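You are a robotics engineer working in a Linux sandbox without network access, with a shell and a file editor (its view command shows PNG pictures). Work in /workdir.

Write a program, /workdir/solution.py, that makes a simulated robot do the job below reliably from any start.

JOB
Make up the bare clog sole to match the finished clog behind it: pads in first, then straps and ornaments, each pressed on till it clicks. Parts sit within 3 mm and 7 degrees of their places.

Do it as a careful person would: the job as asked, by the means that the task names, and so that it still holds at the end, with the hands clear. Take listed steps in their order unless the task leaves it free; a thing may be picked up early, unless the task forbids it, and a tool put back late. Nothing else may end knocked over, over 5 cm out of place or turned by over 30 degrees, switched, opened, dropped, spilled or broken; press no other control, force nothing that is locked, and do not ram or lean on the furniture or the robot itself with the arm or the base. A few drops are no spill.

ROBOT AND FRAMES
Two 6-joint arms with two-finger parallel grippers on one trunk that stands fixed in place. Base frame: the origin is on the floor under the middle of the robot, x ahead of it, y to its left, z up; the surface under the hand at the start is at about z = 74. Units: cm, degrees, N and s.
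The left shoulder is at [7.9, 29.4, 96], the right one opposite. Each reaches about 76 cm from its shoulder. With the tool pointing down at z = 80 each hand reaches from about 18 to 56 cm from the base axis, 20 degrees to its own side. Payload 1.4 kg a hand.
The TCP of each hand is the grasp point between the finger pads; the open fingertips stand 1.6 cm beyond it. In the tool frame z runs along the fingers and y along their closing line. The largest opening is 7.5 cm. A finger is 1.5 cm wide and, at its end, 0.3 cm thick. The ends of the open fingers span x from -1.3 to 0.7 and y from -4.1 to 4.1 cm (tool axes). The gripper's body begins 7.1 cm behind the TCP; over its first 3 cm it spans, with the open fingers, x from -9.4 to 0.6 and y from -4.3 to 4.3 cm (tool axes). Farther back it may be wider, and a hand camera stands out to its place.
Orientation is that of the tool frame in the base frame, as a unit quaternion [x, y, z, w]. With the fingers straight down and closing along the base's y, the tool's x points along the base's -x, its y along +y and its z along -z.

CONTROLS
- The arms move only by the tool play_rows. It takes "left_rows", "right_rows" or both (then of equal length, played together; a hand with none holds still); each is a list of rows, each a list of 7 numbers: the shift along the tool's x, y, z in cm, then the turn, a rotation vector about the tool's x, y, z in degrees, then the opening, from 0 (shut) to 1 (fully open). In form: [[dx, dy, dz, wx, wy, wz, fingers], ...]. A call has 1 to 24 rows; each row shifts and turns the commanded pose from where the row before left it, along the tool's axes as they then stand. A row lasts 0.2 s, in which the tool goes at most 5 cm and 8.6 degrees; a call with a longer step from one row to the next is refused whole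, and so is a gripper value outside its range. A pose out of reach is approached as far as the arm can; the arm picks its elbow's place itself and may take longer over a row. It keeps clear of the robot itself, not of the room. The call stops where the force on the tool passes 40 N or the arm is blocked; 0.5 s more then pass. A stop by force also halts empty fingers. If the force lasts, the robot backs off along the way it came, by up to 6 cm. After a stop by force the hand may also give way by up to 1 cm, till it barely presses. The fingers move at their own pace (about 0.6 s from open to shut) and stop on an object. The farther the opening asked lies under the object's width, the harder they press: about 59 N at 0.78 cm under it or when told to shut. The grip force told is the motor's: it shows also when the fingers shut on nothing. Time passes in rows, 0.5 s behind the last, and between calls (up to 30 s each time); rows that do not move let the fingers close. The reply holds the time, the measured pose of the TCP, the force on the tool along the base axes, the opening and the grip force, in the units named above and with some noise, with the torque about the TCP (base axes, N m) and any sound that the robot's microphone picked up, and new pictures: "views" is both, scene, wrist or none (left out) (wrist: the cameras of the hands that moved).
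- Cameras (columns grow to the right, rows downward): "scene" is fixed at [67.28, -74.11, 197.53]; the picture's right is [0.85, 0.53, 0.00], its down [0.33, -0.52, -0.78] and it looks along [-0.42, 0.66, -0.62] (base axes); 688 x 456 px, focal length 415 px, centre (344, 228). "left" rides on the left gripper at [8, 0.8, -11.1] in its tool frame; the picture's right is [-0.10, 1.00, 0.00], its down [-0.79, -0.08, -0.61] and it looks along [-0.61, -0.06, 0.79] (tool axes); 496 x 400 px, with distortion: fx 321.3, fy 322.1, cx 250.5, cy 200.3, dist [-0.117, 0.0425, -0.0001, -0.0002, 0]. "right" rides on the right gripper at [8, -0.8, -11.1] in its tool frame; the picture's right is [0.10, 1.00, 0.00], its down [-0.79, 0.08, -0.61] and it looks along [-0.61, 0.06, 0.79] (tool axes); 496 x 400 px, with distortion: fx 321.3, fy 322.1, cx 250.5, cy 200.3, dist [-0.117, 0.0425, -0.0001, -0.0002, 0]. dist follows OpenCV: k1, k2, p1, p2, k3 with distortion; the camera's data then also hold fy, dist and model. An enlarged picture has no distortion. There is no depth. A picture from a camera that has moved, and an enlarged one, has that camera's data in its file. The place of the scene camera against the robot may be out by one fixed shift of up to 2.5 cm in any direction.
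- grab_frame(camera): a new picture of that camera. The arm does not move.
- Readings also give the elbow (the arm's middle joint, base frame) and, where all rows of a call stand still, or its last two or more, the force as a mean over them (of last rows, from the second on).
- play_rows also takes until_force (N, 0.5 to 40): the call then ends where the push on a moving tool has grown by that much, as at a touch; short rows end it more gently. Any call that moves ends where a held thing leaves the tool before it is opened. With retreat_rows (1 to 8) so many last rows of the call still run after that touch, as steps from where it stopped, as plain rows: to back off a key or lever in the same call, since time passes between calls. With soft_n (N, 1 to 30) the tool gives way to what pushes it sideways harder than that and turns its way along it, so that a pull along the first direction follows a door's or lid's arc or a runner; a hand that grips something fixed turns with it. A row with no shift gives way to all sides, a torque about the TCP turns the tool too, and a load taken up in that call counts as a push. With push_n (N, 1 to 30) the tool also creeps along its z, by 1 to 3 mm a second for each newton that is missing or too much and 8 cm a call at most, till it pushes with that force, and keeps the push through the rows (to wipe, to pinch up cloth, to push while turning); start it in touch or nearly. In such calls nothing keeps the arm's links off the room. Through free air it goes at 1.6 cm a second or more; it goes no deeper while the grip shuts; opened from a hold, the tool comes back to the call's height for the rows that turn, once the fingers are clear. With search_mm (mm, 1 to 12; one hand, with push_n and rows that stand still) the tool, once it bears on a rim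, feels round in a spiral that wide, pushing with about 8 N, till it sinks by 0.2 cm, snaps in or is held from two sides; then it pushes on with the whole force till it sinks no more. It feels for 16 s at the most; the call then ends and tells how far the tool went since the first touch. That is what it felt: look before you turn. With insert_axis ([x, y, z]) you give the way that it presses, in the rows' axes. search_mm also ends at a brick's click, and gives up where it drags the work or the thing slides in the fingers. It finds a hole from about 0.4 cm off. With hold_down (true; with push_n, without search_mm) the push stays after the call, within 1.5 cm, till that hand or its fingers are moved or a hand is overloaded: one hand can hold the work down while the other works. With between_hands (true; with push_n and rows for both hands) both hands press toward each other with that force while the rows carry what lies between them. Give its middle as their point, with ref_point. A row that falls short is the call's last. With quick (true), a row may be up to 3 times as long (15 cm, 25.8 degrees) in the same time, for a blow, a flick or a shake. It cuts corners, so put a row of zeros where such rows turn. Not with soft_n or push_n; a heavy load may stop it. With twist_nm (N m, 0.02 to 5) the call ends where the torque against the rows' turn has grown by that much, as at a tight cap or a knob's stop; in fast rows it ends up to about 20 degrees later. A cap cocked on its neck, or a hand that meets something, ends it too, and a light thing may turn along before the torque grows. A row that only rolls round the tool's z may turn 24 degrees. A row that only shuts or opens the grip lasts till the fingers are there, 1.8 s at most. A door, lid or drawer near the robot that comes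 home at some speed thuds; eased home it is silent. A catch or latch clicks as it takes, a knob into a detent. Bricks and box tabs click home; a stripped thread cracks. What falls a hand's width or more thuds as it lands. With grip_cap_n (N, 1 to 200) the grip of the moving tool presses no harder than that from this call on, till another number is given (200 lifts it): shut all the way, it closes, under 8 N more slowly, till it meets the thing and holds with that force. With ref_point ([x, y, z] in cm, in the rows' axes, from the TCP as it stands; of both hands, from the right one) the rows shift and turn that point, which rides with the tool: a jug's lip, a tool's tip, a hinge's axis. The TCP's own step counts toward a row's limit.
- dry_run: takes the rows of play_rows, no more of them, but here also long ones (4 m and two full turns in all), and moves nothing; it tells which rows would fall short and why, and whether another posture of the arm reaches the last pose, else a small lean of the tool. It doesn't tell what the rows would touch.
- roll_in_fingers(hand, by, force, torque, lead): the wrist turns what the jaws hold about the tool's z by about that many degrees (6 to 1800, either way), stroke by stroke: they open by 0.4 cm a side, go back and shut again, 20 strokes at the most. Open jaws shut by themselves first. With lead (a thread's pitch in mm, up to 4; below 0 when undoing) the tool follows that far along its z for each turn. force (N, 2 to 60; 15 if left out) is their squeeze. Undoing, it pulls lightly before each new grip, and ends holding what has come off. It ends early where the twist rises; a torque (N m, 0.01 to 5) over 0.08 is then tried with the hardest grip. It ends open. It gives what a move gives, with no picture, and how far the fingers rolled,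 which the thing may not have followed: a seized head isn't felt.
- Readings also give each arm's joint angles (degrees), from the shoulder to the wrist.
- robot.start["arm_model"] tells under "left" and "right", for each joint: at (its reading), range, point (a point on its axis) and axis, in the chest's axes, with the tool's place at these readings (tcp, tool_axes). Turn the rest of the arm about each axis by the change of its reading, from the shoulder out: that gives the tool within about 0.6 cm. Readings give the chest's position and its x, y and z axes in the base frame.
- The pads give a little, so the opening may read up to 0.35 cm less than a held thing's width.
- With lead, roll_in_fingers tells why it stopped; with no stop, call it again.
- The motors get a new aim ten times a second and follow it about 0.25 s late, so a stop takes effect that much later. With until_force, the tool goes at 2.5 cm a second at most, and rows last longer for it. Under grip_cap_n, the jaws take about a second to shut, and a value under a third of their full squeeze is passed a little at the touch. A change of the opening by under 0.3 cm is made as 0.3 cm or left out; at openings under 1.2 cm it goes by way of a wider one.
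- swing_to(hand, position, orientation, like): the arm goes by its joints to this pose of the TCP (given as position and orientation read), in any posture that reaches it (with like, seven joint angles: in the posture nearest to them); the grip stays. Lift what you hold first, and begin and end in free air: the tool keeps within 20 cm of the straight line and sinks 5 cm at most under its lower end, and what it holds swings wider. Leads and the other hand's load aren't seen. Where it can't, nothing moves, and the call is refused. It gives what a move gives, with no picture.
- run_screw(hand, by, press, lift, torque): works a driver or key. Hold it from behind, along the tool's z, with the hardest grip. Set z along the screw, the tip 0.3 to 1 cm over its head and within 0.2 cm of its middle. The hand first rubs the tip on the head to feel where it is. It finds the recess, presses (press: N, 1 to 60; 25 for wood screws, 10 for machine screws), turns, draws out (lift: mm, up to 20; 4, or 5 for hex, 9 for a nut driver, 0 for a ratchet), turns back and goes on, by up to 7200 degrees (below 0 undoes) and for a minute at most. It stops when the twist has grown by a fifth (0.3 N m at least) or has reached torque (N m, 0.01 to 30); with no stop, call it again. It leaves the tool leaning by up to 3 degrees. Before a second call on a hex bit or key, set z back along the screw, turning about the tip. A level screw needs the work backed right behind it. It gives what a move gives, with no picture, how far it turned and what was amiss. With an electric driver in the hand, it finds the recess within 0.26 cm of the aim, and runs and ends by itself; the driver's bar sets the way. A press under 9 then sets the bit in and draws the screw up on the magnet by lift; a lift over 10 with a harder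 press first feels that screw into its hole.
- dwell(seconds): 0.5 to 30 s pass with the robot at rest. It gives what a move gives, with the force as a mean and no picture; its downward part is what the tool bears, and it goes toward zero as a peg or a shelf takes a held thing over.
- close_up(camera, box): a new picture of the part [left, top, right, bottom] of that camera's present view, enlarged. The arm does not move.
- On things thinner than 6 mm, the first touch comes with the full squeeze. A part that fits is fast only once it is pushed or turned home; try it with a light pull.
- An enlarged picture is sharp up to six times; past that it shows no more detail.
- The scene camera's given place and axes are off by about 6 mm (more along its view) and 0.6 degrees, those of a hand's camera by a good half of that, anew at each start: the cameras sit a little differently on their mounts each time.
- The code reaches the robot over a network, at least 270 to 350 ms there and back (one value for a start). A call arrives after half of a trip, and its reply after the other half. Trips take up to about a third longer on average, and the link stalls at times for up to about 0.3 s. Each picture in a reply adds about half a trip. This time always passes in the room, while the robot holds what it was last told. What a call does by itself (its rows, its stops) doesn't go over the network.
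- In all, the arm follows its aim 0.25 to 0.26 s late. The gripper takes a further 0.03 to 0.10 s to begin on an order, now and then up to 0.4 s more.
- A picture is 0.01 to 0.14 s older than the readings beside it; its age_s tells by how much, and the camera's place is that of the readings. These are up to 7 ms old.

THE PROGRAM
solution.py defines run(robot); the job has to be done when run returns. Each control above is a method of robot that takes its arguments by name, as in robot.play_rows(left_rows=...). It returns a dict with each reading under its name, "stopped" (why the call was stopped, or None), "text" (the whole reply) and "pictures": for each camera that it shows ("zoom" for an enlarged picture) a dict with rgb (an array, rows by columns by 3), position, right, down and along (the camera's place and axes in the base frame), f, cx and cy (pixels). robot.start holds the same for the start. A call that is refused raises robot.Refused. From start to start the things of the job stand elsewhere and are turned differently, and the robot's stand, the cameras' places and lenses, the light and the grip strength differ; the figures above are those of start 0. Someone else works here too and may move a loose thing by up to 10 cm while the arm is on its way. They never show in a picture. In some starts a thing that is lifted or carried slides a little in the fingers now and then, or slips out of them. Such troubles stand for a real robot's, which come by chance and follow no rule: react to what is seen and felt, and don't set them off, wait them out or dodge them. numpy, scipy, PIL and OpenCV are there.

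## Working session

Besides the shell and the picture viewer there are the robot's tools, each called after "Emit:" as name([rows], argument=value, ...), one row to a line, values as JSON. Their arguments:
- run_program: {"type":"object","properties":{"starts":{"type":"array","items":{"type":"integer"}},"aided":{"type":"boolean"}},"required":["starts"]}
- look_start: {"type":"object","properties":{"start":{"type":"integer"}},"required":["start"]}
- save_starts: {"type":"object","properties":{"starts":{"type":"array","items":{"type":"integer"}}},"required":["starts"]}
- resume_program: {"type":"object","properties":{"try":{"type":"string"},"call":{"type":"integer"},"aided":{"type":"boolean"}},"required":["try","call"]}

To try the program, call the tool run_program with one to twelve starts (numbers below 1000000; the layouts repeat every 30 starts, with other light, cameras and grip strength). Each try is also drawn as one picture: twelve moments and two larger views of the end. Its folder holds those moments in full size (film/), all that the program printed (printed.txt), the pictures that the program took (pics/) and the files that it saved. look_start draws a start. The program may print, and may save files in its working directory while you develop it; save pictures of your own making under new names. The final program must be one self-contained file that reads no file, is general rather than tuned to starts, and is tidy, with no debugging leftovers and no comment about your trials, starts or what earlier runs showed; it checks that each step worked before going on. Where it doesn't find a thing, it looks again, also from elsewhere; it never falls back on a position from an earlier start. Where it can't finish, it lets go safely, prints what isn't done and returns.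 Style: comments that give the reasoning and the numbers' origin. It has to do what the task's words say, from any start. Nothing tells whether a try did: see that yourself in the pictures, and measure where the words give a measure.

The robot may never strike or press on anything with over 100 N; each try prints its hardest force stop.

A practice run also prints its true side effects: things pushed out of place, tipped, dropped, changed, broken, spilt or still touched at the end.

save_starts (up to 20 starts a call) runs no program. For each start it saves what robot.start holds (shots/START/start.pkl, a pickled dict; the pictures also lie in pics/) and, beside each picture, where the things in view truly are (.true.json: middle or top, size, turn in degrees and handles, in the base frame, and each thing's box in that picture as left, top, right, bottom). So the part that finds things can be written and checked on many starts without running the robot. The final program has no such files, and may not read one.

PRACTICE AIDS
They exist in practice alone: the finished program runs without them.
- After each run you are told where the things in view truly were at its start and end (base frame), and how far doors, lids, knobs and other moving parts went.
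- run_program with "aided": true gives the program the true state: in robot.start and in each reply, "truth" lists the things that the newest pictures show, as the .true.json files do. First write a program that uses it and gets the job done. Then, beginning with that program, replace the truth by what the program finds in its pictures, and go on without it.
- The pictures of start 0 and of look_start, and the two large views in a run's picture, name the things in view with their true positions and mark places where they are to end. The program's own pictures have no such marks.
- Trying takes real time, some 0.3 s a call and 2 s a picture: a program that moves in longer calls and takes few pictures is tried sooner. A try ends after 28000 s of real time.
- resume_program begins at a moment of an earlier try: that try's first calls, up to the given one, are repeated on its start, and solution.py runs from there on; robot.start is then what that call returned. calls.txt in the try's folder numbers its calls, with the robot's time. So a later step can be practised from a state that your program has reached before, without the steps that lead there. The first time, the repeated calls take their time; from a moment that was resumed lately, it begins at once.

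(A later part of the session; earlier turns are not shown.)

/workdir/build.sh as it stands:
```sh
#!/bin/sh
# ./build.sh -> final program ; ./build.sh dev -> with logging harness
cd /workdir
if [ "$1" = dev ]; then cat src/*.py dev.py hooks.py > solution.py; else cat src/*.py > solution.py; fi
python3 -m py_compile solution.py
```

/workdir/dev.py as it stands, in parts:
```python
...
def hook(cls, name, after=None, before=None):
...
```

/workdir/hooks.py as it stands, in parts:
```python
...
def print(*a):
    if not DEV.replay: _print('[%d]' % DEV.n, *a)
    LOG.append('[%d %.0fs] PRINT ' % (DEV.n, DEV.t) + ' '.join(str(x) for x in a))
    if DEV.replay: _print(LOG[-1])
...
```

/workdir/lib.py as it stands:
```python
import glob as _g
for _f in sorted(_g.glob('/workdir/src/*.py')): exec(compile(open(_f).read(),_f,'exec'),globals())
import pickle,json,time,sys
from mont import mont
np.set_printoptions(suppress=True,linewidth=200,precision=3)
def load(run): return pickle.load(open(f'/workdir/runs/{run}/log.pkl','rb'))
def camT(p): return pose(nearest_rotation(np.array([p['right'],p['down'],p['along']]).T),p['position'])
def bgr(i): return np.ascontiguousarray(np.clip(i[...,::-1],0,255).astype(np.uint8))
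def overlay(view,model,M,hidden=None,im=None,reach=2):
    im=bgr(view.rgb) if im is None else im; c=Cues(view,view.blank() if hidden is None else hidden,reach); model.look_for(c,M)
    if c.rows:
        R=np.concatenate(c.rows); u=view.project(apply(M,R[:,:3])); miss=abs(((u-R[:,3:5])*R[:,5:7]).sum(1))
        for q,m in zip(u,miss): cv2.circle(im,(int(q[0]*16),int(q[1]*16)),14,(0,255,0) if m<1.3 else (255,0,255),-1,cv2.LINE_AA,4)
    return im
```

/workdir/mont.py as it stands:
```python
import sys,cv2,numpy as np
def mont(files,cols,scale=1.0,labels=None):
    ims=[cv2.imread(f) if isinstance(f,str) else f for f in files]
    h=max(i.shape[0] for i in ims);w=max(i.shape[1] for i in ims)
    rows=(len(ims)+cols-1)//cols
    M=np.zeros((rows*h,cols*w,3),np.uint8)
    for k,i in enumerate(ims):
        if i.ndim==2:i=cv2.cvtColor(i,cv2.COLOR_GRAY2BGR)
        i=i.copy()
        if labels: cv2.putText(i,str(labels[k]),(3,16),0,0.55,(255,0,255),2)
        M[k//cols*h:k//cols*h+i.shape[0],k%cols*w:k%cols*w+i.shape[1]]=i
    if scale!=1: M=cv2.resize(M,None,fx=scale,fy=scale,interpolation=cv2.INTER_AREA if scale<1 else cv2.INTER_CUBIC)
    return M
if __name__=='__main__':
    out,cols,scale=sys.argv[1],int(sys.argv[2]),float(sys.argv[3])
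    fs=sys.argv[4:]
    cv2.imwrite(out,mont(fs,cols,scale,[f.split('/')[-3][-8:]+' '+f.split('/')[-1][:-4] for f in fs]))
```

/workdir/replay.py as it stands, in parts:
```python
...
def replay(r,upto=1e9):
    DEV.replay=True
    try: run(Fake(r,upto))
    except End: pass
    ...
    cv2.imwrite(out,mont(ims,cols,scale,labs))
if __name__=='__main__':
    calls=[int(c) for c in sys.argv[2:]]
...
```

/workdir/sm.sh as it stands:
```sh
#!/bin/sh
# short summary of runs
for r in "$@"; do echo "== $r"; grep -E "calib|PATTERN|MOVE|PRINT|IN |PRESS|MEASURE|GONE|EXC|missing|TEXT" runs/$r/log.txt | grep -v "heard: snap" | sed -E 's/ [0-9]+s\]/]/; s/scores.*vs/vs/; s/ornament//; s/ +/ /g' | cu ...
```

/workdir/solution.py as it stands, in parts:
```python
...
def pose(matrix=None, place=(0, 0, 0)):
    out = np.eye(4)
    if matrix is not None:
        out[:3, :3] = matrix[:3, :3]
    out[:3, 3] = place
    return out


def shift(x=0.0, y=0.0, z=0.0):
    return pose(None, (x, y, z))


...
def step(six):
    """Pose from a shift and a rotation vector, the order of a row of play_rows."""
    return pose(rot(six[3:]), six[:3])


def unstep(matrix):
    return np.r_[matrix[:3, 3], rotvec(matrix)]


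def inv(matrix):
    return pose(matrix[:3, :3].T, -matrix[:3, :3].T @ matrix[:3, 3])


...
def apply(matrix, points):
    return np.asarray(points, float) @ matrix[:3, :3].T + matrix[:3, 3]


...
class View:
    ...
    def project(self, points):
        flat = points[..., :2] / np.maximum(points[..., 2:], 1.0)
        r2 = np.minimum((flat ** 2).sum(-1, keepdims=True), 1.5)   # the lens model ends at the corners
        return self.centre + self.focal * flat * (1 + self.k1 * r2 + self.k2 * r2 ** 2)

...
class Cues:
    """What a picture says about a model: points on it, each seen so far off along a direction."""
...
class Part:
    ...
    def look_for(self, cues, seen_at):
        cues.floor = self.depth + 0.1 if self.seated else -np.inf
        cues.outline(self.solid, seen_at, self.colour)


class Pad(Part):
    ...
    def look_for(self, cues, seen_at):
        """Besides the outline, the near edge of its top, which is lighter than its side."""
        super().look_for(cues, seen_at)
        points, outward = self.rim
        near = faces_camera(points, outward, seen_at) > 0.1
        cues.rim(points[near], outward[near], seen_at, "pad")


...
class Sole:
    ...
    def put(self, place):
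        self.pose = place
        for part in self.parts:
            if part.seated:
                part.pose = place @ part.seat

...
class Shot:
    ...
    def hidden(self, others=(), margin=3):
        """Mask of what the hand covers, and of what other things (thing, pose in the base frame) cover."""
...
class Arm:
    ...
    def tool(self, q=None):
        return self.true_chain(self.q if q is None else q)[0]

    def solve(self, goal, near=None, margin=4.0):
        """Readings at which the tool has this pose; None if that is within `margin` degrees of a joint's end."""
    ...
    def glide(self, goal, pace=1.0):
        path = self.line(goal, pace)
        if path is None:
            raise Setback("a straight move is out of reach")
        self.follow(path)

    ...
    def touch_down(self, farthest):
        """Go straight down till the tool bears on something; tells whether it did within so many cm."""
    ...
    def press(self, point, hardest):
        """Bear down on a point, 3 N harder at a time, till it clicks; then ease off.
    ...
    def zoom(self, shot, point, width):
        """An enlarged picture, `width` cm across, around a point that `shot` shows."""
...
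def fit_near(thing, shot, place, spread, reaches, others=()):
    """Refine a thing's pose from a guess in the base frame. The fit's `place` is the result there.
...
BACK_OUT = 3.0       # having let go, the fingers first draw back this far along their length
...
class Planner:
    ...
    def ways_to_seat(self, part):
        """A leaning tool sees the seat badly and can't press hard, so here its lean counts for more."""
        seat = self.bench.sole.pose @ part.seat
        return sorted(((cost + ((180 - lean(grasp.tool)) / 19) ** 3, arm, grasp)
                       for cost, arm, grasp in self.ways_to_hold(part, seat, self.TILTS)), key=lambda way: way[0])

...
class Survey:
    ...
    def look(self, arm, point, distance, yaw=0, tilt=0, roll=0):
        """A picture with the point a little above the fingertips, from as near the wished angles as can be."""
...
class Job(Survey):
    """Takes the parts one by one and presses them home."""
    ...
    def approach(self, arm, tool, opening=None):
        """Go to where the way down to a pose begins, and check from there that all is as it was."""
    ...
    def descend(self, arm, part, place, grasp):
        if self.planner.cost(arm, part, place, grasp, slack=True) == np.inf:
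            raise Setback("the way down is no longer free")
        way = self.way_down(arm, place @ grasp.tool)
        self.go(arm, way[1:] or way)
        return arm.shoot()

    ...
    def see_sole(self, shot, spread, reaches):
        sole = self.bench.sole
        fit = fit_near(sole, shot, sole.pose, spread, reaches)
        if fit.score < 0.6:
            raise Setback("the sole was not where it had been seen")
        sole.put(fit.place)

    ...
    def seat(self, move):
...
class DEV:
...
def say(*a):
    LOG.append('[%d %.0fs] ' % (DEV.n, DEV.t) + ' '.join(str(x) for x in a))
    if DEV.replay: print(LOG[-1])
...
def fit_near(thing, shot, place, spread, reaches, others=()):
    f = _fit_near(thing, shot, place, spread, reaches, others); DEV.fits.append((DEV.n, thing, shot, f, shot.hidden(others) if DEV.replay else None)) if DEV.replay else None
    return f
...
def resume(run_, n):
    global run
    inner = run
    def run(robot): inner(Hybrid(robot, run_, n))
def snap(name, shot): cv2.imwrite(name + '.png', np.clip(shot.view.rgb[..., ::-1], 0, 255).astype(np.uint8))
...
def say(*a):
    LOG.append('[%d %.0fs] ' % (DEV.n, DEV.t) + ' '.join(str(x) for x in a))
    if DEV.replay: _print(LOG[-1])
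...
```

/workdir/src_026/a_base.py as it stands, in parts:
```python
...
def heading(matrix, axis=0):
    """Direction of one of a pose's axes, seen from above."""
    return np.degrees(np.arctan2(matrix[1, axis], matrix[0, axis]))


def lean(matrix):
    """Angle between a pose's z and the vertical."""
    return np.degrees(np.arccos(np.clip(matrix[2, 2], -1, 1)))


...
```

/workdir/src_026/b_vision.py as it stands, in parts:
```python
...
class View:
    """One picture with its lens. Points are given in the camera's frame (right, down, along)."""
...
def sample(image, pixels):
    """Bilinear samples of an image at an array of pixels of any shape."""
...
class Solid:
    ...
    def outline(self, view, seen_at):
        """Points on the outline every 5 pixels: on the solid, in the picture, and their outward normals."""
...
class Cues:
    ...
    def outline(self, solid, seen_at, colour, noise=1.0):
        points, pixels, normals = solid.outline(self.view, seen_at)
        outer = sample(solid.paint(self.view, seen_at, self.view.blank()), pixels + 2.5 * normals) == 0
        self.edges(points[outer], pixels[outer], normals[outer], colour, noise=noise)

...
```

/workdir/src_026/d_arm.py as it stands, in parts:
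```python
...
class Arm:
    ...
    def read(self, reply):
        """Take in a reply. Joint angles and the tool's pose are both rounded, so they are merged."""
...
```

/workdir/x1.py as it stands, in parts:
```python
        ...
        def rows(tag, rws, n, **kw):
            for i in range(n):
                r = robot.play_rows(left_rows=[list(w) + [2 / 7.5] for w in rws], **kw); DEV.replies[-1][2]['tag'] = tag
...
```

```bash
cd /workdir && awk -F'[][ ]' '$2>=255 && $2<=372' runs/026_start13/log.txt | sed -E 's/ [0-9]+s\]/]/; s/ +/ /g; s/vs truth.*//' | cut -c1-140 | head -100
```

```text
[258] held gap 6.05 [-0.1 0.01 0.1 0.12 -1.15 -0.15] score 0.72 
[258] sole [59.33 8.25 77.38] -92.9 score 1.00 
[260] sole [59.23 8.3 77.37] -92.9 score 1.00 
[263] held gap 6.05 [-0.1 0. 0.1 0.17 -1.26 -0.15] score 0.62 
[263] sole [59.25 8.28 77.44] -92.9 score 1.00 
[263] off [-0.1 -0.09 1.27 -0.26 0.15 -0.18] load 1.5
[264] off [-0.03 -0.01 0.96 0.02 0.02 -0.14] load 1.7
[265] off [0.01 0.09 0.58 0.35 0.09 0.2 ] load 0.6
[266] off [0.07 0.1 0.46 0.43 0.06 0.25] load 1.2
[267] off [ 0. -0.04 0.48 0.1 0.22 0.26] load -0.3
[270] held gap 6.05 [-0.1 0.02 0.1 0.16 -1.08 -0.14] score 0.57 
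[270] sole [59.2 8.27 77.41] -92.9 score 0.92 
[270] off [ 0.03 -0.06 0.35 0.33 0.17 0.2 ] load 2.0
[271] off [ 0.01 -0.09 0.35 0.24 0.22 0.2 ] load 4.1
[272] off [-0.02 -0.05 0.36 0.24 0.21 0.16] load 0.7
[273] off [-0.01 -0.04 0.34 0.22 0.13 0.13] load 1.0
[274] off [-0.02 -0.06 0.34 0.18 0.15 0.13] load 3.2
[277] held gap 6.05 [-0.1 0.02 0.09 0.17 -0.91 -0.14] score 0.58 
[277] sole [59.21 8.2 77.44] -92.9 score 0.91 
[277] off [ 0.03 -0.04 0.35 0.32 0.04 0.19] load 0.4
[278] off [ 0.04 -0.03 0.31 0.31 0.04 0.18] load 3.3
[278] IN long pad steps 17
[279] touch_down True load 5.2 
[279] let go, load 5.2 gap 6.05
[285] sole [59.32 8.2 77.38] -93.0 score 1.00 
[287] confirm long pad [59.18 2.81 77.02] lean 1 
[287] MEASURE long pad False
[287] MOVE long pad [59.18 2.81] lean 1 left tilt 30 width 6.2 home
[290] confirm long pad [59.06 2.86 77.08] lean 1 
[293] confirm long pad [59. 2.96 77.14] lean 1 
[300] touch_down True load 3.5 
[300] felt z 77.11 seen 77.17
[305] settle True steps 5 [ 0.16 -0.02 -0.02 -0.14 -0.27 0.15]
[306] gripped gap 6.05 of 6.20 
[309] held gap 6.05 [-0. 0.02 -0.13 0.1 0.39 -0.18] score 0.60 
[312] GONE round pad
[313] held gap 6.05 [ 0. 0.02 -0.14 0.14 0.43 -0.2 ] score 0.59 
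[313] PRINT The long pad: the sole was not where it had been seen.
[360] PRINT The long pad: the sole is nowhere to be seen.
[367] TEXT heard: thud, thud, thud, thud
```

```bash
cd /workdir && python3 - <<'E'
import pickle,cv2,numpy as np
exec(open('lib.py').read())
R=pickle.load(open('/workdir/runs/026_start13/replies.pkl','rb'))
ims=[];labs=[]
for i in (270,276,277,286,287,290):
    P=R[i][2]['pictures']
    if P:
        k=list(P)[0]; ims.append(cv2.imdecode(P[k]['rgb'],1)[...,::-1].copy()); labs.append('%d %s'%(i,k))
cv2.imwrite('v/a.png',mont(ims,3,1,labs))
E
```

```text
(no output)
```

View /workdir/v/a.png

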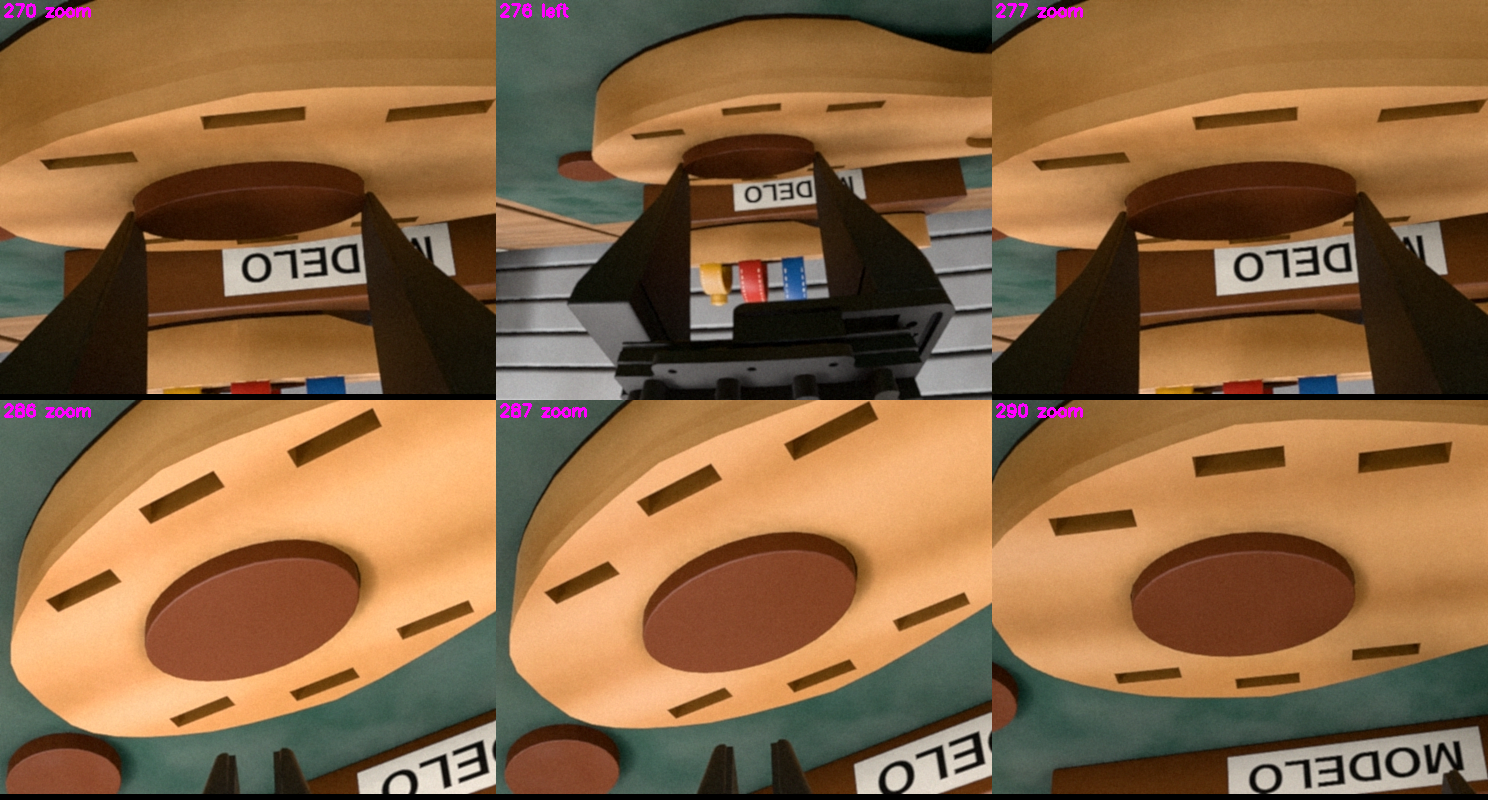

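```bash
cd /workdir && cat x10.py | head -40; cat x4.py | head -30; cat lib.py; sed -n 275,290p runs/026_start13/calls.txt | cut -c1-100; python3 - <<'E'
import pickle
R=pickle.load(open('/workdir/runs/026_start13/replies.pkl','rb'))
for i in range(276,288): print(i,R[i][0],R[i][2].get('time_s'))
E
```

```text
# experiment: how low does the camera hang?
def _exp(s):
    s.calibrate(); s.read_pattern()
    s.find_parts(s.bench.pads[0])
    for p in s.bench.parts: s.find_parts(p)
    arm=s.left; s.use(arm); b=s.bench
    for tilt in (52,58,64):
        best=None
        for x in range(50,76,2):
            for y in range(20,52,2):
                br=np.degrees(np.arctan2(y-30,x-6))
                tool=shift(x,y,74)@turn(z=br)@turn(y=-tilt)@DOWN; cam=apply(tool,CAMERA_AT); tool=shift(z=74+3.5-cam[2])@tool
                q=arm.solve(tool)
                if q is None or b.beyond_mat([cam])>-2: continue
                g=b.clearance(moved_balls(tool,Fingers(.5).balls))
                if best is None or g>best[0]: best=(g,tool)
        g,tool=best; say('tilt',tilt,'gap',g,tool[:3,3])
        s.approach(arm,tool,.5); way=s.way_down(arm,tool); s.go(arm,way[1:] or way); arm.glide(tool)
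        for k in range(30):
            arm.nudge(shift(z=-.3)@pose(tool,(*tool[:2,3],arm.tool()[2,3])))
            say('   cam z %.2f tips %.2f lean %.1f load %.1f'%(apply(arm.tool(),CAMERA_AT)[2]-74,arm.tips()[:,2].min()-74,180-lean(arm.tool()),arm.load))
            if arm.load>6: break
        im=arm.robot.close_up(camera='scene',box=[200,100,560,340])['pictures']['zoom']['rgb']; cv2.imwrite('cam%d.png'%tilt,im[...,::-1])
        arm.glide(shift(z=3)@tool)
Job.make_up_clog=_exp
resume('018_start1', 491)
_job_run = _run
def _run(robot):
    _job_run(robot)
    job = DEV.job; b = job.bench; arm = job.left; pad = b.pads[1]
    clog = b.pattern[0].pose
    for nm, P in (('own', b.sole.pose), ('model', clog)):
        for k, (tilt, dist) in enumerate(((0, 22), (40, 22))):
            p = apply(P @ pad.seat, (0, 0, 0.7))
            shot = job.look(arm, p, dist, 0, tilt)
            if shot: snap('%s%d' % (nm, k), arm.zoom(shot, p, 9))
    # pull test
    g = Grasp(grip_from_above(0, 0.62, (0, 0.8)), 4.2)
    place = b.sole.pose @ pad.seat
    spin = min((0, 180), key=lambda s: abs((arm.solve(place @ turn(z=s) @ g.tool) if arm.solve(place @ turn(z=s) @ g.tool) is not None else np.full(6, 999))[5]))
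    goal = place @ turn(z=spin) @ g.tool
    way = job.approach(arm, shift(z=2) @ goal, g.opening); job.go(arm, way)
    job.see_seat(arm, arm.shoot(), (0.3, 0.15, 0.4, 1), (8, 6, 4, 3, 2))
    goal = b.sole.pose @ pad.seat @ turn(z=spin) @ g.tool
    arm.glide(shift(z=0.4) @ goal)
    for _ in range(15):
        arm.nudge(shift(z=-0.3) @ goal); say('down', difference(arm.tool(), goal), arm.force)
        if arm.force[2] > 3: break
    arm.play([arm.aim] * 5, 0); say('gap', arm.gap)
    for h in (0.5, 1, 1.5, 2.5):
        arm.glide(shift(z=h) @ goal, 0.3); snap('pull%s' % h, arm.shoot()); say('pull', h, difference(arm.tool(), goal), arm.force, arm.gap, [(k, v[0]['centre'], v[0]['tilt']) for k, v in DEV.truth.items() if k in ('round clog pad', 'bare clog sole')])
import glob as _g
for _f in sorted(_g.glob('/workdir/src/*.py')): exec(compile(open(_f).read(),_f,'exec'),globals())
import pickle,json,time,sys
from mont import mont
np.set_printoptions(suppress=True,linewidth=200,precision=3)
def load(run): return pickle.load(open(f'/workdir/runs/{run}/log.pkl','rb'))
def camT(p): return pose(nearest_rotation(np.array([p['right'],p['down'],p['along']]).T),p['position'])
def bgr(i): return np.ascontiguousarray(np.clip(i[...,::-1],0,255).astype(np.uint8))
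def overlay(view,model,M,hidden=None,im=None,reach=2):
    im=bgr(view.rgb) if im is None else im; c=Cues(view,view.blank() if hidden is None else hidden,reach); model.look_for(c,M)
    if c.rows:
        R=np.concatenate(c.rows); u=view.project(apply(M,R[:,:3])); miss=abs(((u-R[:,3:5])*R[:,5:7]).sum(1))
        for q,m in zip(u,miss): cv2.circle(im,(int(q[0]*16),int(q[1]*16)),14,(0,255,0) if m<1.3 else (255,0,255),-1,cv2.LINE_AA,4)
    return im
275 378.7 s play_rows
276 379.0 s grab_frame
277 379.6 s close_up
278 381.0 s play_rows
279 382.1 s play_rows
280 383.5 s play_rows
281 385.6 s play_rows
282 387.3 s play_rows
283 389.1 s play_rows
284 391.2 s play_rows
285 391.6 s grab_frame
286 392.2 s close_up
287 392.8 s close_up
288 395.3 s play_rows
289 395.7 s grab_frame
290 396.3 s close_up
276 grab_frame None
277 close_up None
278 play_rows 381.0
279 play_rows 382.1
280 play_rows 383.5
281 play_rows 385.6
282 play_rows 387.3
283 play_rows 389.1
284 play_rows 391.2
285 grab_frame None
286 close_up None
287 close_up None
```

```bash
cd /workdir && cat > x11.py <<'E'
# experiment: stuck pad, multi-view measurement and presses
def multi(s, pad, tag, views=((0,0,0),(55,10,18),(-55,10,-18))):
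    sole=s.bench.sole; pad.seated=True; sole.put(sole.pose); Z=[]
    for yaw,tilt,roll in views:
        shot=s.look(s.left,apply(pad.pose,(0,0,.8)),22,yaw,tilt,roll)
        if not shot: continue
        s.see_sole(shot,(1,.3,.7,3),(20,14,10,6,4,3,2))
        z=shot.arm.zoom(shot,apply(pad.pose,(0,0,.8)),14)
        f=fit_near(sole,z,sole.pose,(.2,.1,.3,.5),(6,4,3,2)); Z.append((z,f.pose)); snap('%s_%d'%(tag,len(Z)),z)
    P=pad.seat.copy()
    for reach in (16,12,8,5,3,2,2):
        H=np.diag(1/np.array([.5,.5,.5,8,8,5])**2); g=H@unstep(inv(pad.seat)@P); n=w=0
        for z,S in Z:
            c=Cues(z.view,z.hidden(),reach); M=S@P; pad.look_for(c,M); rows=np.concatenate(c.rows)
            pts,px,nr=rows[:,:3],rows[:,3:5],rows[:,5:7]; seen=apply(M,pts); miss=((z.view.project(seen)-px)*nr).sum(1)
            pull=nr*z.view.focal/seen[:,2:]; pull=np.c_[pull,-(pull*seen[:,:2]).sum(1)/seen[:,2]]@M[:3,:3]
            J=np.c_[pull,np.radians(np.cross(pts,pull))]; sc=max(.6,reach/4); wt=1/(1+(miss/sc)**2)/(sc*2)**2
            H=H+J.T*wt@J; g=g+J.T@(wt*miss); n+=(abs(miss)<1.3).sum(); w+=c.wanted
        P=P@step(-np.linalg.solve(H,g))
    top=unstep(inv(pad.seat@shift(z=.8))@P@shift(z=.8))
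    say('MULTI',tag,top,'score %.2f'%(n/w),'views',len(Z),[(t['centre'],t['tilt']) for t in DEV.truth['long clog pad']])
    return P
def poke(s,pad,at,force):
    _,arm,grasp=s.planner.ways_to_seat(pad)[0]
    s.see_sole(s.approach(arm,pad.pose@grasp.tool,0),(.7,.3,.7,2),(14,10,6,4,3,2))
    s.descend(arm,pad,pad.pose,grasp)
    middle,tips=apply(pad.pose,(*at,pad.height)),arm.tips()
    goal=shift(*(middle-(*tips.mean(0)[:2],tips[:,2].min())))@arm.tool()
    arm.glide(shift(z=1)@goal); arm.clicked=False; arm.touch_down(1.5); arm.press(middle,force); arm.glide(goal@shift(z=-BACK_OUT))
def _exp(s,pad):
    multi(s,pad,'stuck')
    for k,f in enumerate((6,15,30)):
        poke(s,pad,(0,0),f); P=multi(s,pad,'p%d'%f)
    for k in range(2):
        rim=pad.rim[0]; h=apply(P,rim)[:,2]; at=.7*apply(inv(pad.seat)@P,rim[h.argmax()])[:2]; say('high side',at,h.max(),h.min())
        poke(s,pad,at,24); P=multi(s,pad,'side%d'%k)
    raise KeyboardInterrupt
def _wrap(s,pad):
    try: _exp(s,pad)
    except KeyboardInterrupt: raise RuntimeError('end')
Job.lies_flat=_wrap
resume('026_start13',282)
E
./build.sh dev && cat x11.py >> solution.py
```

```text
(no output)
```

Emit:
resume_program(try="026_start13", call=282, aided=true)

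```text
start 13: the program ran to its end; ended at 791 s after 268 calls; force stops 0; side effects: none; picture: runs/027_start13/film.png
truly, at the start (base frame, cm): bare clog sole middle [59.3, 7.9, 75.7], turned -94.0 degrees; round clog pad middle [65.2, -9.7, 74.4], turned -74.0 degrees; long clog pad middle [50.9, -17.4, 74.4], turned -85.0 degrees; yellow clog strap middle [57.4, 27.1, 76.2], turned -114.0 degrees; brass ornament middle [45.6, -3.2, 74.4], turned 110.0 degrees; red clog strap middle [72.0, 26.2, 76.8], turned -79.0 degrees; flower ornament middle [42.6, -13.5, 74.4], turned -58.0 degrees; blue clog strap middle [47.3, 31.8, 77.4], turned -105.0 degrees; brass ornament middle [43.6, -8.6, 74.4], turned -120.0 degrees; knob rose middle [54.3, -47.0, 74.4], turned -90.0 degrees; keyhole shield middle [53.8, -53.0, 74.4], turned -90.0 degrees; latch bolt middle [60.4, -54.3, 74.9], turned -90.0 degrees; latch follower middle [54.3, -59.2, 75.1], turned -90.0 degrees
truly, at the end (base frame, cm): bare clog sole middle [59.3, 7.9, 75.7], turned -94.0 degrees; round clog pad middle [65.2, -9.7, 74.4], turned -74.0 degrees; long clog pad middle [59.0, 2.7, 77.2], turned 86.0 degrees; yellow clog strap middle [57.4, 27.1, 76.2], turned -114.0 degrees; brass ornament middle [45.6, -3.2, 74.4], turned 110.0 degrees; red clog strap middle [72.0, 26.2, 76.8], turned -79.0 degrees; flower ornament middle [42.6, -13.5, 74.4], turned -58.0 degrees; blue clog strap middle [47.3, 31.8, 77.4], turned -105.0 degrees; brass ornament middle [43.6, -8.6, 74.4], turned -120.0 degrees; finished clog middle [77.8, 5.5, 82.8], turned -90.0 degrees; pattern riser middle [77.8, 5.5, 76.0], turned -90.0 degrees; knob rose middle [54.3, -47.0, 74.4], turned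 -90.0 degrees; latch follower middle [54.3, -59.2, 75.1], turned -90.0 degrees; red tape gun middle [55.7, 49.2, 76.9], turned 5.0 degrees; latch bolt middle [60.4, -54.3, 74.9], turned -90.0 degrees
truly, parts that move: small brown carton back bottom flap turns from 90 (shut) to 0 (open) degrees: 0 at the start, 0 to 0 on the way, 0 at the end; small brown carton back wall turns from 90 (shut) to 0 (open) degrees: 178 at the start, 178 to 178 on the way, 178 at the end
[166] The long pad: the fingers didn't shut on it as they should.
[391] The long pad: a straight move is out of reach.
[550] EXC ^^^^^^^
  File "solution.py", line 1875, in persist
    if attempt():
       ~~~~~~~^^
  File "solution.py", line 1888, in <lambda>
    self.persist("The " + part.name, lambda: self.advance(part), 16)
                                             ~~~~~~~~~~~~^^^^^^
  File "solution.py", line 1852, in advance
    if self.bench.in_recess(part) and self.lies_flat(part):
                                      ~~~~~~~~~~~~~~^^^^^^
  File "solution.py", line 2061, in _wrap
    except KeyboardInterrupt: raise RuntimeError('end')
                              ^^^^^^^^^^^^^^^^^^^^^^^^^
RuntimeError: end

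[550] cpu 27
```

```bash
cd /workdir; awk -F'[][ ]' '$2>=280' runs/027_start13/log.txt | grep -E "MULTI|PRESS|high|PRINT|touch_down" | sed -E 's/ [0-9]+s\]/]/; s/ +/ /g' | cut -c1-170; ls runs/027_start13 | head -30
```

```text
[292] MULTI stuck [-0. -0.11 0.41 -0.97 0.49 0.53] score 0.98 views 3 [([59.0, 2.7, 77.6], 1)]
[303] touch_down True load 3.1 
[306] PRESS [5, 8, 1] no click 
[317] MULTI p6 [-0.01 -0.11 0.4 -0.72 0.33 0.54] score 0.99 views 3 [([59.0, 2.7, 77.6], 1)]
[329] touch_down True load 4.5 
[335] PRESS [6, 9, 10, 14, 18, 0] no click 
[346] MULTI p15 [-0.01 -0.13 0.03 1.41 -0.39 0.41] score 0.96 views 3 [([59.0, 2.7, 77.3], 2)]
[365] touch_down True load 3.8 
[374] PRESS [7, 8, 10, 16, 16, 20, 24, 26, 5] no click STOPPED
[385] MULTI p30 [-0.01 -0.13 0.03 1.27 -0.28 0.48] score 0.95 views 3 [([59.0, 2.7, 77.3], 2)]
[385] high side [0.78 1.22] 0.27401551450031647 0.18068516187311812
[391] PRINT The long pad: a straight move is out of reach.
[403] MULTI stuck [-0.01 -0.13 0.03 1.28 -0.29 0.51] score 0.96 views 3 [([59.0, 2.7, 77.3], 2)]
[411] touch_down True load 5.3 
[414] PRESS [6, 10, 0] no click 
[425] MULTI p6 [-0.01 -0.12 0.02 1.13 -0.12 0.51] score 0.96 views 3 [([59.0, 2.7, 77.3], 2)]
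[433] touch_down True load 3.8 
[439] PRESS [6, 8, 12, 12, 18, 0] no click 
[452] MULTI p15 [-0.01 -0.12 0.02 1.12 -0.08 0.51] score 0.94 views 3 [([59.0, 2.7, 77.3], 1)]
[467] touch_down True load 3.2 
[476] PRESS [7, 10, 13, 15, 17, 21, 23, 25, 3] no click STOPPED
[487] MULTI p30 [-0. -0.1 -0.04 -0.12 0.36 0.59] score 0.91 views 3 [([59.0, 2.7, 77.2], 0)]
[487] high side [-2.12 -0.36] 0.1811479117081698 0.1411587430805583
[500] touch_down True load 6.1 
[509] PRESS [7, 9, 12, 15, 17, 21, 25, 28, 5] no click 
[520] MULTI side0 [ 0. -0.09 -0.04 -0.13 0.36 0.62] score 0.92 views 3 [([59.0, 2.7, 77.2], 0)]
[520] high side [-2.12 -0.36] 0.18137254770106737 0.14092514168820225
[530] touch_down True load 4.5 
[539] PRESS [4, 7, 10, 13, 15, 19, 22, 24, 2] no click 
[550] MULTI side1 [ 0. -0.09 -0.04 -0.14 0.37 0.58] score 0.91 views 3 [([59.0, 2.7, 77.2], 0)]
[550] PRINT EXC ^^^^^^^
calls.txt
film
film.png
log.txt
p15_1.png
p15_2.png
p15_3.png
p30_1.png
p30_2.png
p30_3.png
p6_1.png
p6_2.png
p6_3.png
pics
printed.txt
replies.pkl
side0_1.png
side0_2.png
side0_3.png
side1_1.png
side1_2.png
side1_3.png
solution.py
stuck_1.png
stuck_2.png
stuck_3.png
```

```bash
cd /workdir && ./sm.sh 026_start21 | sed -n 3,60p | cut -c1-130
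```

```text
[46] PATTERN [78.29 15.87 81.7 ] -92.5 [('bra', 'blu', 0.0), ('bra', 'yel', 0.0), ('flo', 'red', -30.0)]
[75] MOVE long pad [52.76 -9.76] lean 1 right tilt 7 width 4.0 carry to [48. -4.] lean 0
[116] MOVE long pad [48.02 -3.92] lean 0 left tilt 23 width 6.2 home
[164] IN long pad steps 5
[176] MEASURE long pad True [-0.07 0.11 0.02 0.08 -0.01 -0.58] score 0.96
[178] GONE round pad
[180] PRINT The long pad: the sole was not where it had been seen.
[190] MEASURE long pad True [-0.07 0.11 0.02 0.07 -0.01 -0.62] score 0.94
[213] PRESS [4, 7, 11, 14, 18, 20, 2] no click 
[219] MEASURE long pad False
[223] MEASURE long pad False
[223] MOVE long pad [58.46 13.25] lean 2 left tilt 25 width 6.2 home
[251] TEXT stopped in row 3 (left hand): the held thing left the tool; the commanded pose is now the measured one
[251] PRINT The long pad: it slipped out of the fingers.
[260] MEASURE long pad True [-0.15 0.04 -0.01 -0.06 0. 0.23] score 0.98
[279] PRESS [7, 7, 12, 14, 18, 22, 2] no click 
[286] MEASURE long pad True [-0.13 0.13 -0.01 -0.06 0. 0.45] score 0.97
[286] MOVE round pad [65.06 -2.88] lean 0 right tilt 47 width 4.2 carry to [48. 0.] lean 0
[348] MOVE round pad [47.96 0.06] lean 0 left tilt 30 width 5.0 home
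[355] PRINT The round pad: it was not where it had been seen.
[361] MOVE round pad [41.2 3.39] lean 0 right tilt 8 width 4.2 carry to [48. -4.] lean 0
[399] MOVE round pad [47.92 -4.01] lean 0 left tilt 35 width 5.0 home
[449] IN round pad steps 11
[460] MEASURE round pad True [-0.04 0.12 -0.01 -0.04 -0. -0.94] score 0.97
[480] PRESS [6, 9, 12, 15, 18, 22, 4] no click 
[485] MEASURE round pad True [-0.02 -0.02 -0.01 -0.05 -0. -0.77] score 0.94
[485] MOVE yellow strap [68.27 36.39] lean 0 left tilt 43 width 2.0 carry to [48. 20.] lean 0
[520] MOVE yellow strap [48.32 19.96] lean 0 left tilt 23 width 2.0 home
[587] IN yellow strap steps 36
[599] PRESS [9, 12, 14, 17, 2] CLICK 
[602] MOVE red strap [63.57 44.23] lean 0 left tilt 35 width 2.0 home
[637] IN red strap steps 13
[647] PRESS [5, 8, 12, 2] CLICK 
[650] MOVE blue strap [50.74 41.29] lean 1 left tilt 22 width 2.0 home
[684] IN blue strap steps 9
[694] PRESS [5, 10, 12, 14, 18, 3] CLICK 
[697] MOVE brass [ 47.07 -10.59] lean 0 left tilt 30 width 1.7 home
[755] PRINT The brass : the fingers didn't come to rest beside it.
[762] MOVE brass [ 46.87 -10.33] lean 0 left tilt 35 width 1.7 home
[819] PRINT The brass : the fingers didn't come to rest beside it.
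[826] MOVE brass [ 46.92 -10.24] lean 0 left tilt 30 width 1.7 home
[879] IN brass steps 11
[887] PRESS [6, 9, 12, 15, 0] CLICK 
[890] MOVE flower [39.25 -4.27] lean 0 left tilt 39 width 2.7 home
[930] PRINT The flower : the way down is no longer free.
[947] MOVE flower [44.11 15.81] lean 0 left tilt 43 width 2.7 home
[998] IN flower steps 18
[1006] PRESS [4, 8, 11, 2] CLICK 
[1009] MOVE brass [48.02 8.26] lean 0 left tilt 30 width 1.7 home
[1053] IN brass steps 13
[1060] PRESS [7, 10, 3] CLICK 
[1064] PRINT The clog is made up.
```

```bash
cd /workdir && python3 replay.py 026_start21 178 180 186 929 930 946; awk -F'[][ ]' '($2>=176 && $2<=186) || ($2>=700 && $2<=756) || ($2>=918 && $2<=947)' runs/026_start21/log.txt | sed -E 's/ [0-9]+s\]/]/; s/ +/ /g' | cut -c1-150
```

```text
[176] MEASURE long pad True [-0.07 0.11 0.02 0.08 -0.01 -0.58] score 0.96
[178] GONE round pad
[179] confirm round pad [70.43 8.75 74.02] REJECTED
[180] confirm round pad [ 75.9 -10.72 73.99] REJECTED
[180] PRINT The long pad: the sole was not where it had been seen.
[182] find_sole [59.79 18.5 77.57] -107.2
[185] confirm round pad [65.11 -2.95 74.04] lean 0 vs truth [0.46 0.02 0.16] yaw 59.5/-121.0 tilt 0
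[701] confirm brass ornament [ 47.48 -10.52 74.13] lean 1 vs truth [0.39 0.07 0.34] yaw 0.4/-68.0 tilt 0
[706] confirm brass ornament [ 47.23 -10.6 74.46] lean 1 vs truth [ 0.28 -0.12 0.51] yaw 1.0/-68.0 tilt 0
[712] touch_down True load 3.9 
[712] felt z 74.41 seen 74.46
[752] settle False steps 40 [-0.1 0.09 -0.28 1.12 1.13 0.05]
[752] let go, load 1.6 gap 3.33
[755] PRINT The brass ornament: the fingers didn't come to rest beside it.
[923] held gap 2.61 [-0. -0.01 0.05 -0.21 -1.17 -0.06] score 0.93 vs truth [-0.02 -0.13 0.28] yaw 58.2/-91.0 tilt 1
[930] held gap 2.61 [ 0.03 -0.01 0.03 -0.27 -1.52 -0.2 ] score 0.88 vs truth [0.94 0.07 0.43] yaw -137.5/73.0 tilt 1
[930] sole [60.29 18.41 77.77] -107.7 score 0.89 vs truth [1. 0.11 0.37] yaw -107.7/-107.0 tilt 0
[930] PRINT The flower ornament: the way down is no longer free.
[932] find_sole [59.76 18.66 77.49] -107.8
[944] touch_down True load 4.8 
[944] let go, load 4.8 gap 2.61
[947] MOVE flower ornament [44.11 15.81] lean 0 left tilt 43 width 2.7 homeTraceback (most recent call last):
  File "/workdir/replay.py", line 38, in <module>
    show(calls)
    ~~~~^^^^^^^
  File "/workdir/replay.py", line 25, in show
    ims.append(bgr(list(DEV.replies[n][2]['pictures'].values())[0]['rgb']));labs.append(n);continue
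                   ~~~~~~~~~~~~~~~~~~~~~~~~~~~~~~~~~~~~~~~~~~~~^^^
IndexError: list index out of range
```

```bash
cd /workdir && python3 replay.py 026_start21 178 180 930
```

```text
(no output)
```

View /workdir/v/a.png

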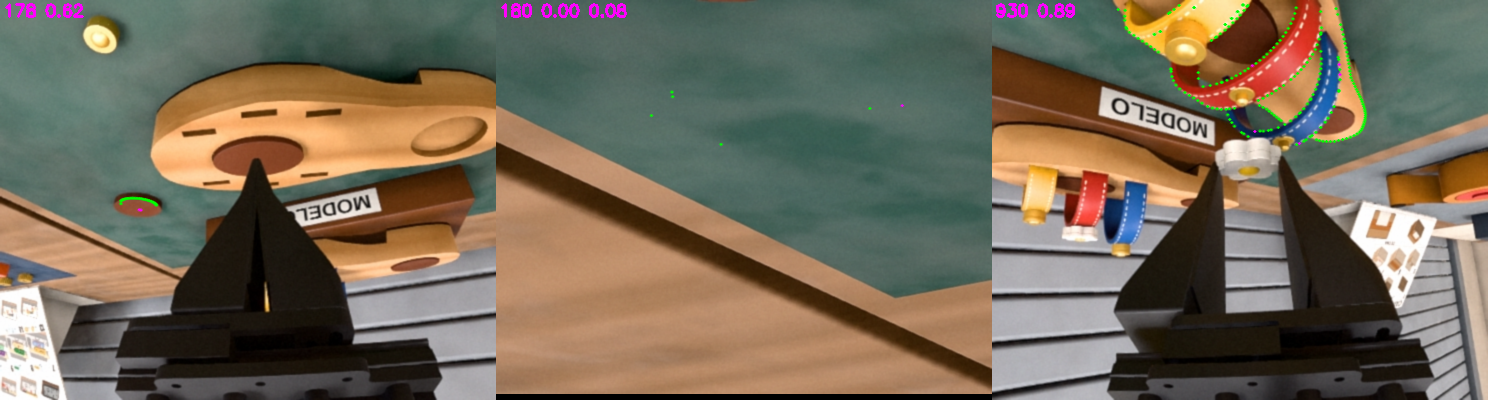

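```bash
cd /workdir && python3 - <<'E'
import pickle,numpy as np
R=pickle.load(open('/workdir/runs/026_start21/replies.pkl','rb'))
for i in range(171,185):
    nm,kw,r=R[i]
    if nm=='play_rows':
        s='left' if 'left_rows' in kw else 'right'
        print(i,s,len(kw[s+'_rows']),r['time_s'],r[s+'_position'],r[s+'_joint angles'],r['stopped'])
    else:
        for k,p in r['pictures'].items(): print(i,nm,k,np.round(p['position'],2),np.round(p['along'],2),p.get('age_s'))
E
```

```text
171 left 3 231.6 [54.52, 14.38, 85.95] [18.9, 56.2, 0.0, 48.6, 60.6, 92.9, -0.8] None
172 left 4 233.2 [53.47, 15.63, 89.24] [17.8, 61.8, 0.0, 30.1, 78.5, 92.3, -1.8] None
173 grab_frame left [44.51 19.23 98.86] [ 0.68 -0.27 -0.68] 0.116
174 left 1 234.8 [53.48, 15.64, 89.15] [17.8, 61.8, 0.0, 30.3, 78.4, 92.3, -1.8] None
175 grab_frame left [44.4  19.25 98.76] [ 0.68 -0.27 -0.68] 0.105
176 close_up zoom [44.4  19.25 98.77] [ 0.68 -0.27 -0.68] 0.105
177 left 7 238.3 [55.23, 14.34, 85.83] [18.8, 45.8, 0.0, 69.2, 40.4, 93.4, -0.5] None
178 grab_frame left [44.01 18.44 92.52] [ 0.83 -0.3  -0.47] 0.122
179 close_up zoom [44.   18.44 92.51] [ 0.83 -0.3  -0.47] 0.106
180 close_up zoom [44.16 18.4  92.68] [ 0.83 -0.3  -0.46] 0.096
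181 left 7 242.1 [52.62, 20.81, 94.36] [12.1, 50.9, 0.0, 38.8, 78.6, 92.1, -2.0] None
182 grab_frame left [ 42.91  23.63 103.61] [ 0.73 -0.21 -0.65] 0.103
183 left 8 245.1 [54.43, 3.8, 87.67] [29.1, 51.2, 0.0, 56.1, 44.9, 91.5, -2.7] None
184 grab_frame left [44.15 10.6  93.76] [ 0.76 -0.5  -0.42] 0.12
```

```bash
cd /workdir && cat > t57.py <<'E'
import io,contextlib,sys
sys.argv=['x']
src=open('replay.py').read().split("if __name__")[0]; exec(src)
S=[]
hook(Survey,'update',before=lambda s,shot: S.append((DEV.n,shot,s.bench.sole.pose.copy(),[(p.name,None if p.pose is None else p.pose[:3,3].copy()) for p in s.bench.pads])))
with contextlib.redirect_stdout(io.StringIO()): replay('026_start21',180)
n,shot,sole,pads=S[-1]; print(n,sole[:3,3],heading(sole),lean(sole),pads); print(shot.camera, shot.joints, shot.arm.offsets)
im=bgr(shot.view.rgb)
for u in shot.view.project(apply(inv(shot.camera)@sole,DEV.job.bench.sole.outline[0])): cv2.circle(im,tuple(map(int,u)),1,(0,255,0),-1)
cv2.imwrite('v/a.png',im)
for f in DEV.fits:
    if f[0] in (175,178,180) and isinstance(f[1],Sole): print(f[0],f[3].place[:3,3],lean(f[3].place),f[3].score)
E
python3 t57.py
```

```text
[180 238s] PRINT 178 [60.31 18.26 77.79] -107.11435438435711 0.2163837016796386 [('long pad', array([58.83, 13.13, 77.2 ])), ('round pad', array([64.87, -2.99, 73.99]))]
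[180 238s] PRINT [[ 0.37  0.35  0.86 43.38]
 [ 0.93 -0.19 -0.33 18.48]
 [ 0.05  0.92 -0.39 92.44]
 [ 0.    0.    0.    1.  ]] [18.62 45.81 69.22 40.49 93.28 -0.58] [-0.28  0.32 -1.11 -4.12 -2.46  1.69]
[180 238s] PRINT 175 [60.31 18.26 77.79] 0.2163837016796386 1.0
[180 238s] PRINT 180 [60.25 18.46 77.78] 0.24745121203688072 0.08417508417508418
```

View /workdir/v/a.png

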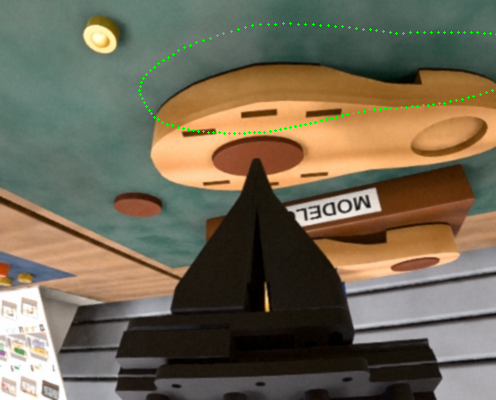

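```bash
cd /workdir && cat > t58.py <<'E'
"""shift between a full picture and the zoom taken right after it"""
exec(open('lib.py').read())
import glob
def dec(p): return {**p,'rgb':cv2.imdecode(p['rgb'],1)}
out=[]
for d in sorted(glob.glob('runs/02[0-7]*')):
    try: R=pickle.load(open(d+'/replies.pkl','rb'))
    except Exception: continue
    for i in range(2,len(R)-1):
        if R[i][0]=='grab_frame' and R[i+1][0]=='close_up' and R[i+1][1]['camera']!='scene' and R[i-1][0]=='play_rows':
            a=dec(list(R[i][2]['pictures'].values())[0]); z=dec(R[i+1][2]['pictures']['zoom']); va,vz=View(a),View(z)
            g=np.moveaxis(np.indices((vz.size[1]//2,vz.size[0]//2))[::-1],0,-1)*2.
            rays=vz.rays(g)@(camT(a)[:3,:3].T@camT(z)[:3,:3]).T
            A=sample(va.rgb,va.project(rays*20)).sum(2); B=sample(cv2.GaussianBlur(vz.rgb,(0,0),1.5),g).sum(2)
            h,w=A.shape; m=cv2.matchTemplate(A,B[h//4:-h//4,w//4:-w//4],cv2.TM_CCOEFF_NORMED); _,v,_,p=cv2.minMaxLoc(m)
            s=(np.array(p)-(w//4,h//4))*2*va.focal[0]/vz.focal[0]
            kw=R[i-1][1]; rows=np.array(kw.get('left_rows') or kw.get('right_rows'))
            out.append((np.linalg.norm(s),d[5:],i,round(v,2),s.round(1),len(rows),np.abs(rows[-3:,3:6]).max().round(1),a['age_s']))
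n=np.array([o[0] for o in out]); print(len(n),[(t,int((n>t).sum())) for t in (1,2,3,5,10)])
for o in sorted(out,key=lambda o:-o[0])[:25]: print(*o[1:])
E
python3 t58.py
```

```text
937 [(1, 19), (2, 12), (3, 11), (5, 8), (10, 4)]
021_start21 47 0.94 [  9.3 -24.2] 6 5.0 0.124
024_start21 45 0.93 [  9.6 -23.3] 6 5.1 0.122
024_start21 643 0.91 [  4. -22.] 7 2.7 0.097
026_start21 178 0.68 [  7.4 -14.8] 7 2.6 0.122
026_start21 48 0.75 [2.2 7.8] 9 6.0 0.097
024_start25 458 0.62 [0.  7.3] 11 3.4 0.034
026_start21 160 0.89 [-1.2 -5.9] 3 0.8 0.121
026_start21 217 0.99 [-0.7 -5.4] 6 2.2 0.1
026_start25 48 0.99 [-3.   1.5] 9 5.0 0.04
021_start25 50 0.99 [-3.   1.5] 9 4.9 0.024
024_start25 48 0.99 [-2.9  1.5] 9 4.9 0.035
020_start3 137 0.99 [0.9 1.9] 5 0.0 0.045
024_start25 142 0.99 [0.  1.8] 5 0.8 0.026
026_start13 109 0.99 [-1.2  0. ] 3 0.3 0.125
027_start13 109 0.99 [-1.2  0. ] 3 0.3 0.125
021_start21 276 0.98 [ 0.  -1.2] 3 1.0 0.113
020_start3 444 0.96 [-0.5 -1. ] 1 0.2 0.044
026_start21 74 0.97 [-0.9 -0.5] 7 1.4 0.118
026_start21 54 0.99 [-0.9 -0.5] 9 2.8 0.099
021_start24 56 0.98 [-0.9 -0.4] 9 2.6 0.107
020_start2 330 1.0 [-0.9  0. ] 14 7.4 0.027
021_start25 151 1.0 [0.9 0. ] 5 0.2 0.05
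021_start24 1079 0.96 [ 0.  -0.9] 4 0.3 0.09
020_start3 56 1.0 [-0.6 -0.6] 8 3.5 0.051
021_start25 62 0.99 [-0.6 -0.6] 8 3.6 0.042
```

```bash
cd /workdir && python3 - <<'E'
import pickle,numpy as np
for run,c in (('021_start21',47),('024_start21',643),('026_start21',160),('026_start21',217),('026_start25',48)):
  R=pickle.load(open('/workdir/runs/%s/replies.pkl'%run,'rb')); print(run)
  for i in range(c-2,c+3):
    nm,kw,r=R[i]
    if nm=='play_rows':
        s='left' if 'left_rows' in kw else 'right'
        print(' ',i,s,len(kw[s+'_rows']),r['time_s'],r[s+'_position'],r[s+'_joint angles'],r[s+'_grip_width'],r[s+'_wrist_force'])
    else:
        for k,p in r['pictures'].items(): print(' ',i,nm,k,np.round(p['position'],2),np.round(p['along'],3),p.get('age_s'))
E
```

```text
021_start21
  45 grab_frame left [50.39 24.27 96.84] [ 0.93  -0.2   -0.307] 0.11
  46 left 6 79.0 [60.68, 13.71, 97.7] [15.2, 54.6, 0.0, 28.8, 63.6, 92.3, 28.2] 0.56 [9.7, -1.4, 2.5]
  47 grab_frame left [ 47.98  13.56 102.89] [ 0.938  0.022 -0.346] 0.124
  48 close_up zoom [ 47.9   13.56 102.78] [ 0.936  0.022 -0.352] 0.111
  49 left 11 83.5 [57.39, 21.65, 102.36] [12.0, 35.9, 0.0, 51.8, 58.6, 90.3, -33.9] 0.56 [-3.5, 0.4, -3.2]
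024_start21
  641 grab_frame left [44.37 27.9  96.69] [ 0.825 -0.13  -0.55 ] 0.123
  642 left 7 903.6 [55.53, 9.59, 89.43] [23.2, 60.9, 0.0, 32.1, 67.9, 92.1, -2.0] 0.53 [4.0, -2.1, 1.8]
  643 grab_frame left [45.52 14.7  97.28] [ 0.745 -0.377 -0.55 ] 0.097
  644 close_up zoom [45.46 14.72 97.17] [ 0.741 -0.375 -0.556] 0.097
  645 left 7 906.9 [39.37, 16.83, 92.38] [23.2, 36.4, 0.0, 70.7, 79.1, 92.9, -2.8] 0.53 [-2.4, 1.4, -2.2]
026_start21
  158 grab_frame left [48.07 17.12 89.85] [ 0.769 -0.283 -0.574] 0.122
  159 left 3 217.6 [58.83, 13.46, 79.67] [18.4, 73.6, 0.0, 29.1, 60.3, 93.0, -1.2] 6.11 [0.2, -0.5, 0.6]
  160 grab_frame left [48.66 17.29 87.79] [ 0.764 -0.287 -0.578] 0.121
  161 close_up zoom [48.66 17.29 87.78] [ 0.764 -0.287 -0.578] 0.102
  162 left 1 219.7 [58.8, 13.37, 79.05] [18.5, 73.4, 0.0, 30.9, 58.6, 93.0, -1.4] 6.11 [-5.9, 1.7, -0.4]
026_start21
  215 left 3 280.1 [54.55, 14.28, 87.39] [19.1, 46.3, 0.0, 64.1, 47.7, 93.2, -0.8] 0.0 [8.4, -2.3, 0.2]
  216 left 6 282.2 [53.47, 15.51, 90.91] [17.9, 56.9, 0.0, 35.8, 75.2, 92.4, -1.7] 0.59 [6.6, -3.6, 1.7]
  217 grab_frame left [ 43.99  19.24 100.03] [ 0.709 -0.277 -0.648] 0.1
  218 close_up zoom [43.94 19.27 99.95] [ 0.707 -0.276 -0.651] 0.11
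  219 close_up zoom [43.94 19.27 99.95] [ 0.707 -0.276 -0.651] 0.111
026_start25
  46 close_up zoom [ 48.78  19.41 103.18] [ 0.93  -0.321 -0.178] 0.026
  47 left 9 81.9 [40.62, 12.34, 92.69] [26.5, 35.2, 0.0, 70.2, 72.6, 89.2, 1.0] 0.59 [4.5, -2.3, 0.4]
  48 grab_frame left [ 33.44  16.77 103.46] [ 0.544 -0.339 -0.768] 0.04
  49 close_up zoom [ 33.44  16.77 103.46] [ 0.544 -0.339 -0.768] 0.038
  50 close_up zoom [ 33.44  16.77 103.46] [ 0.544 -0.339 -0.768] 0.022
```

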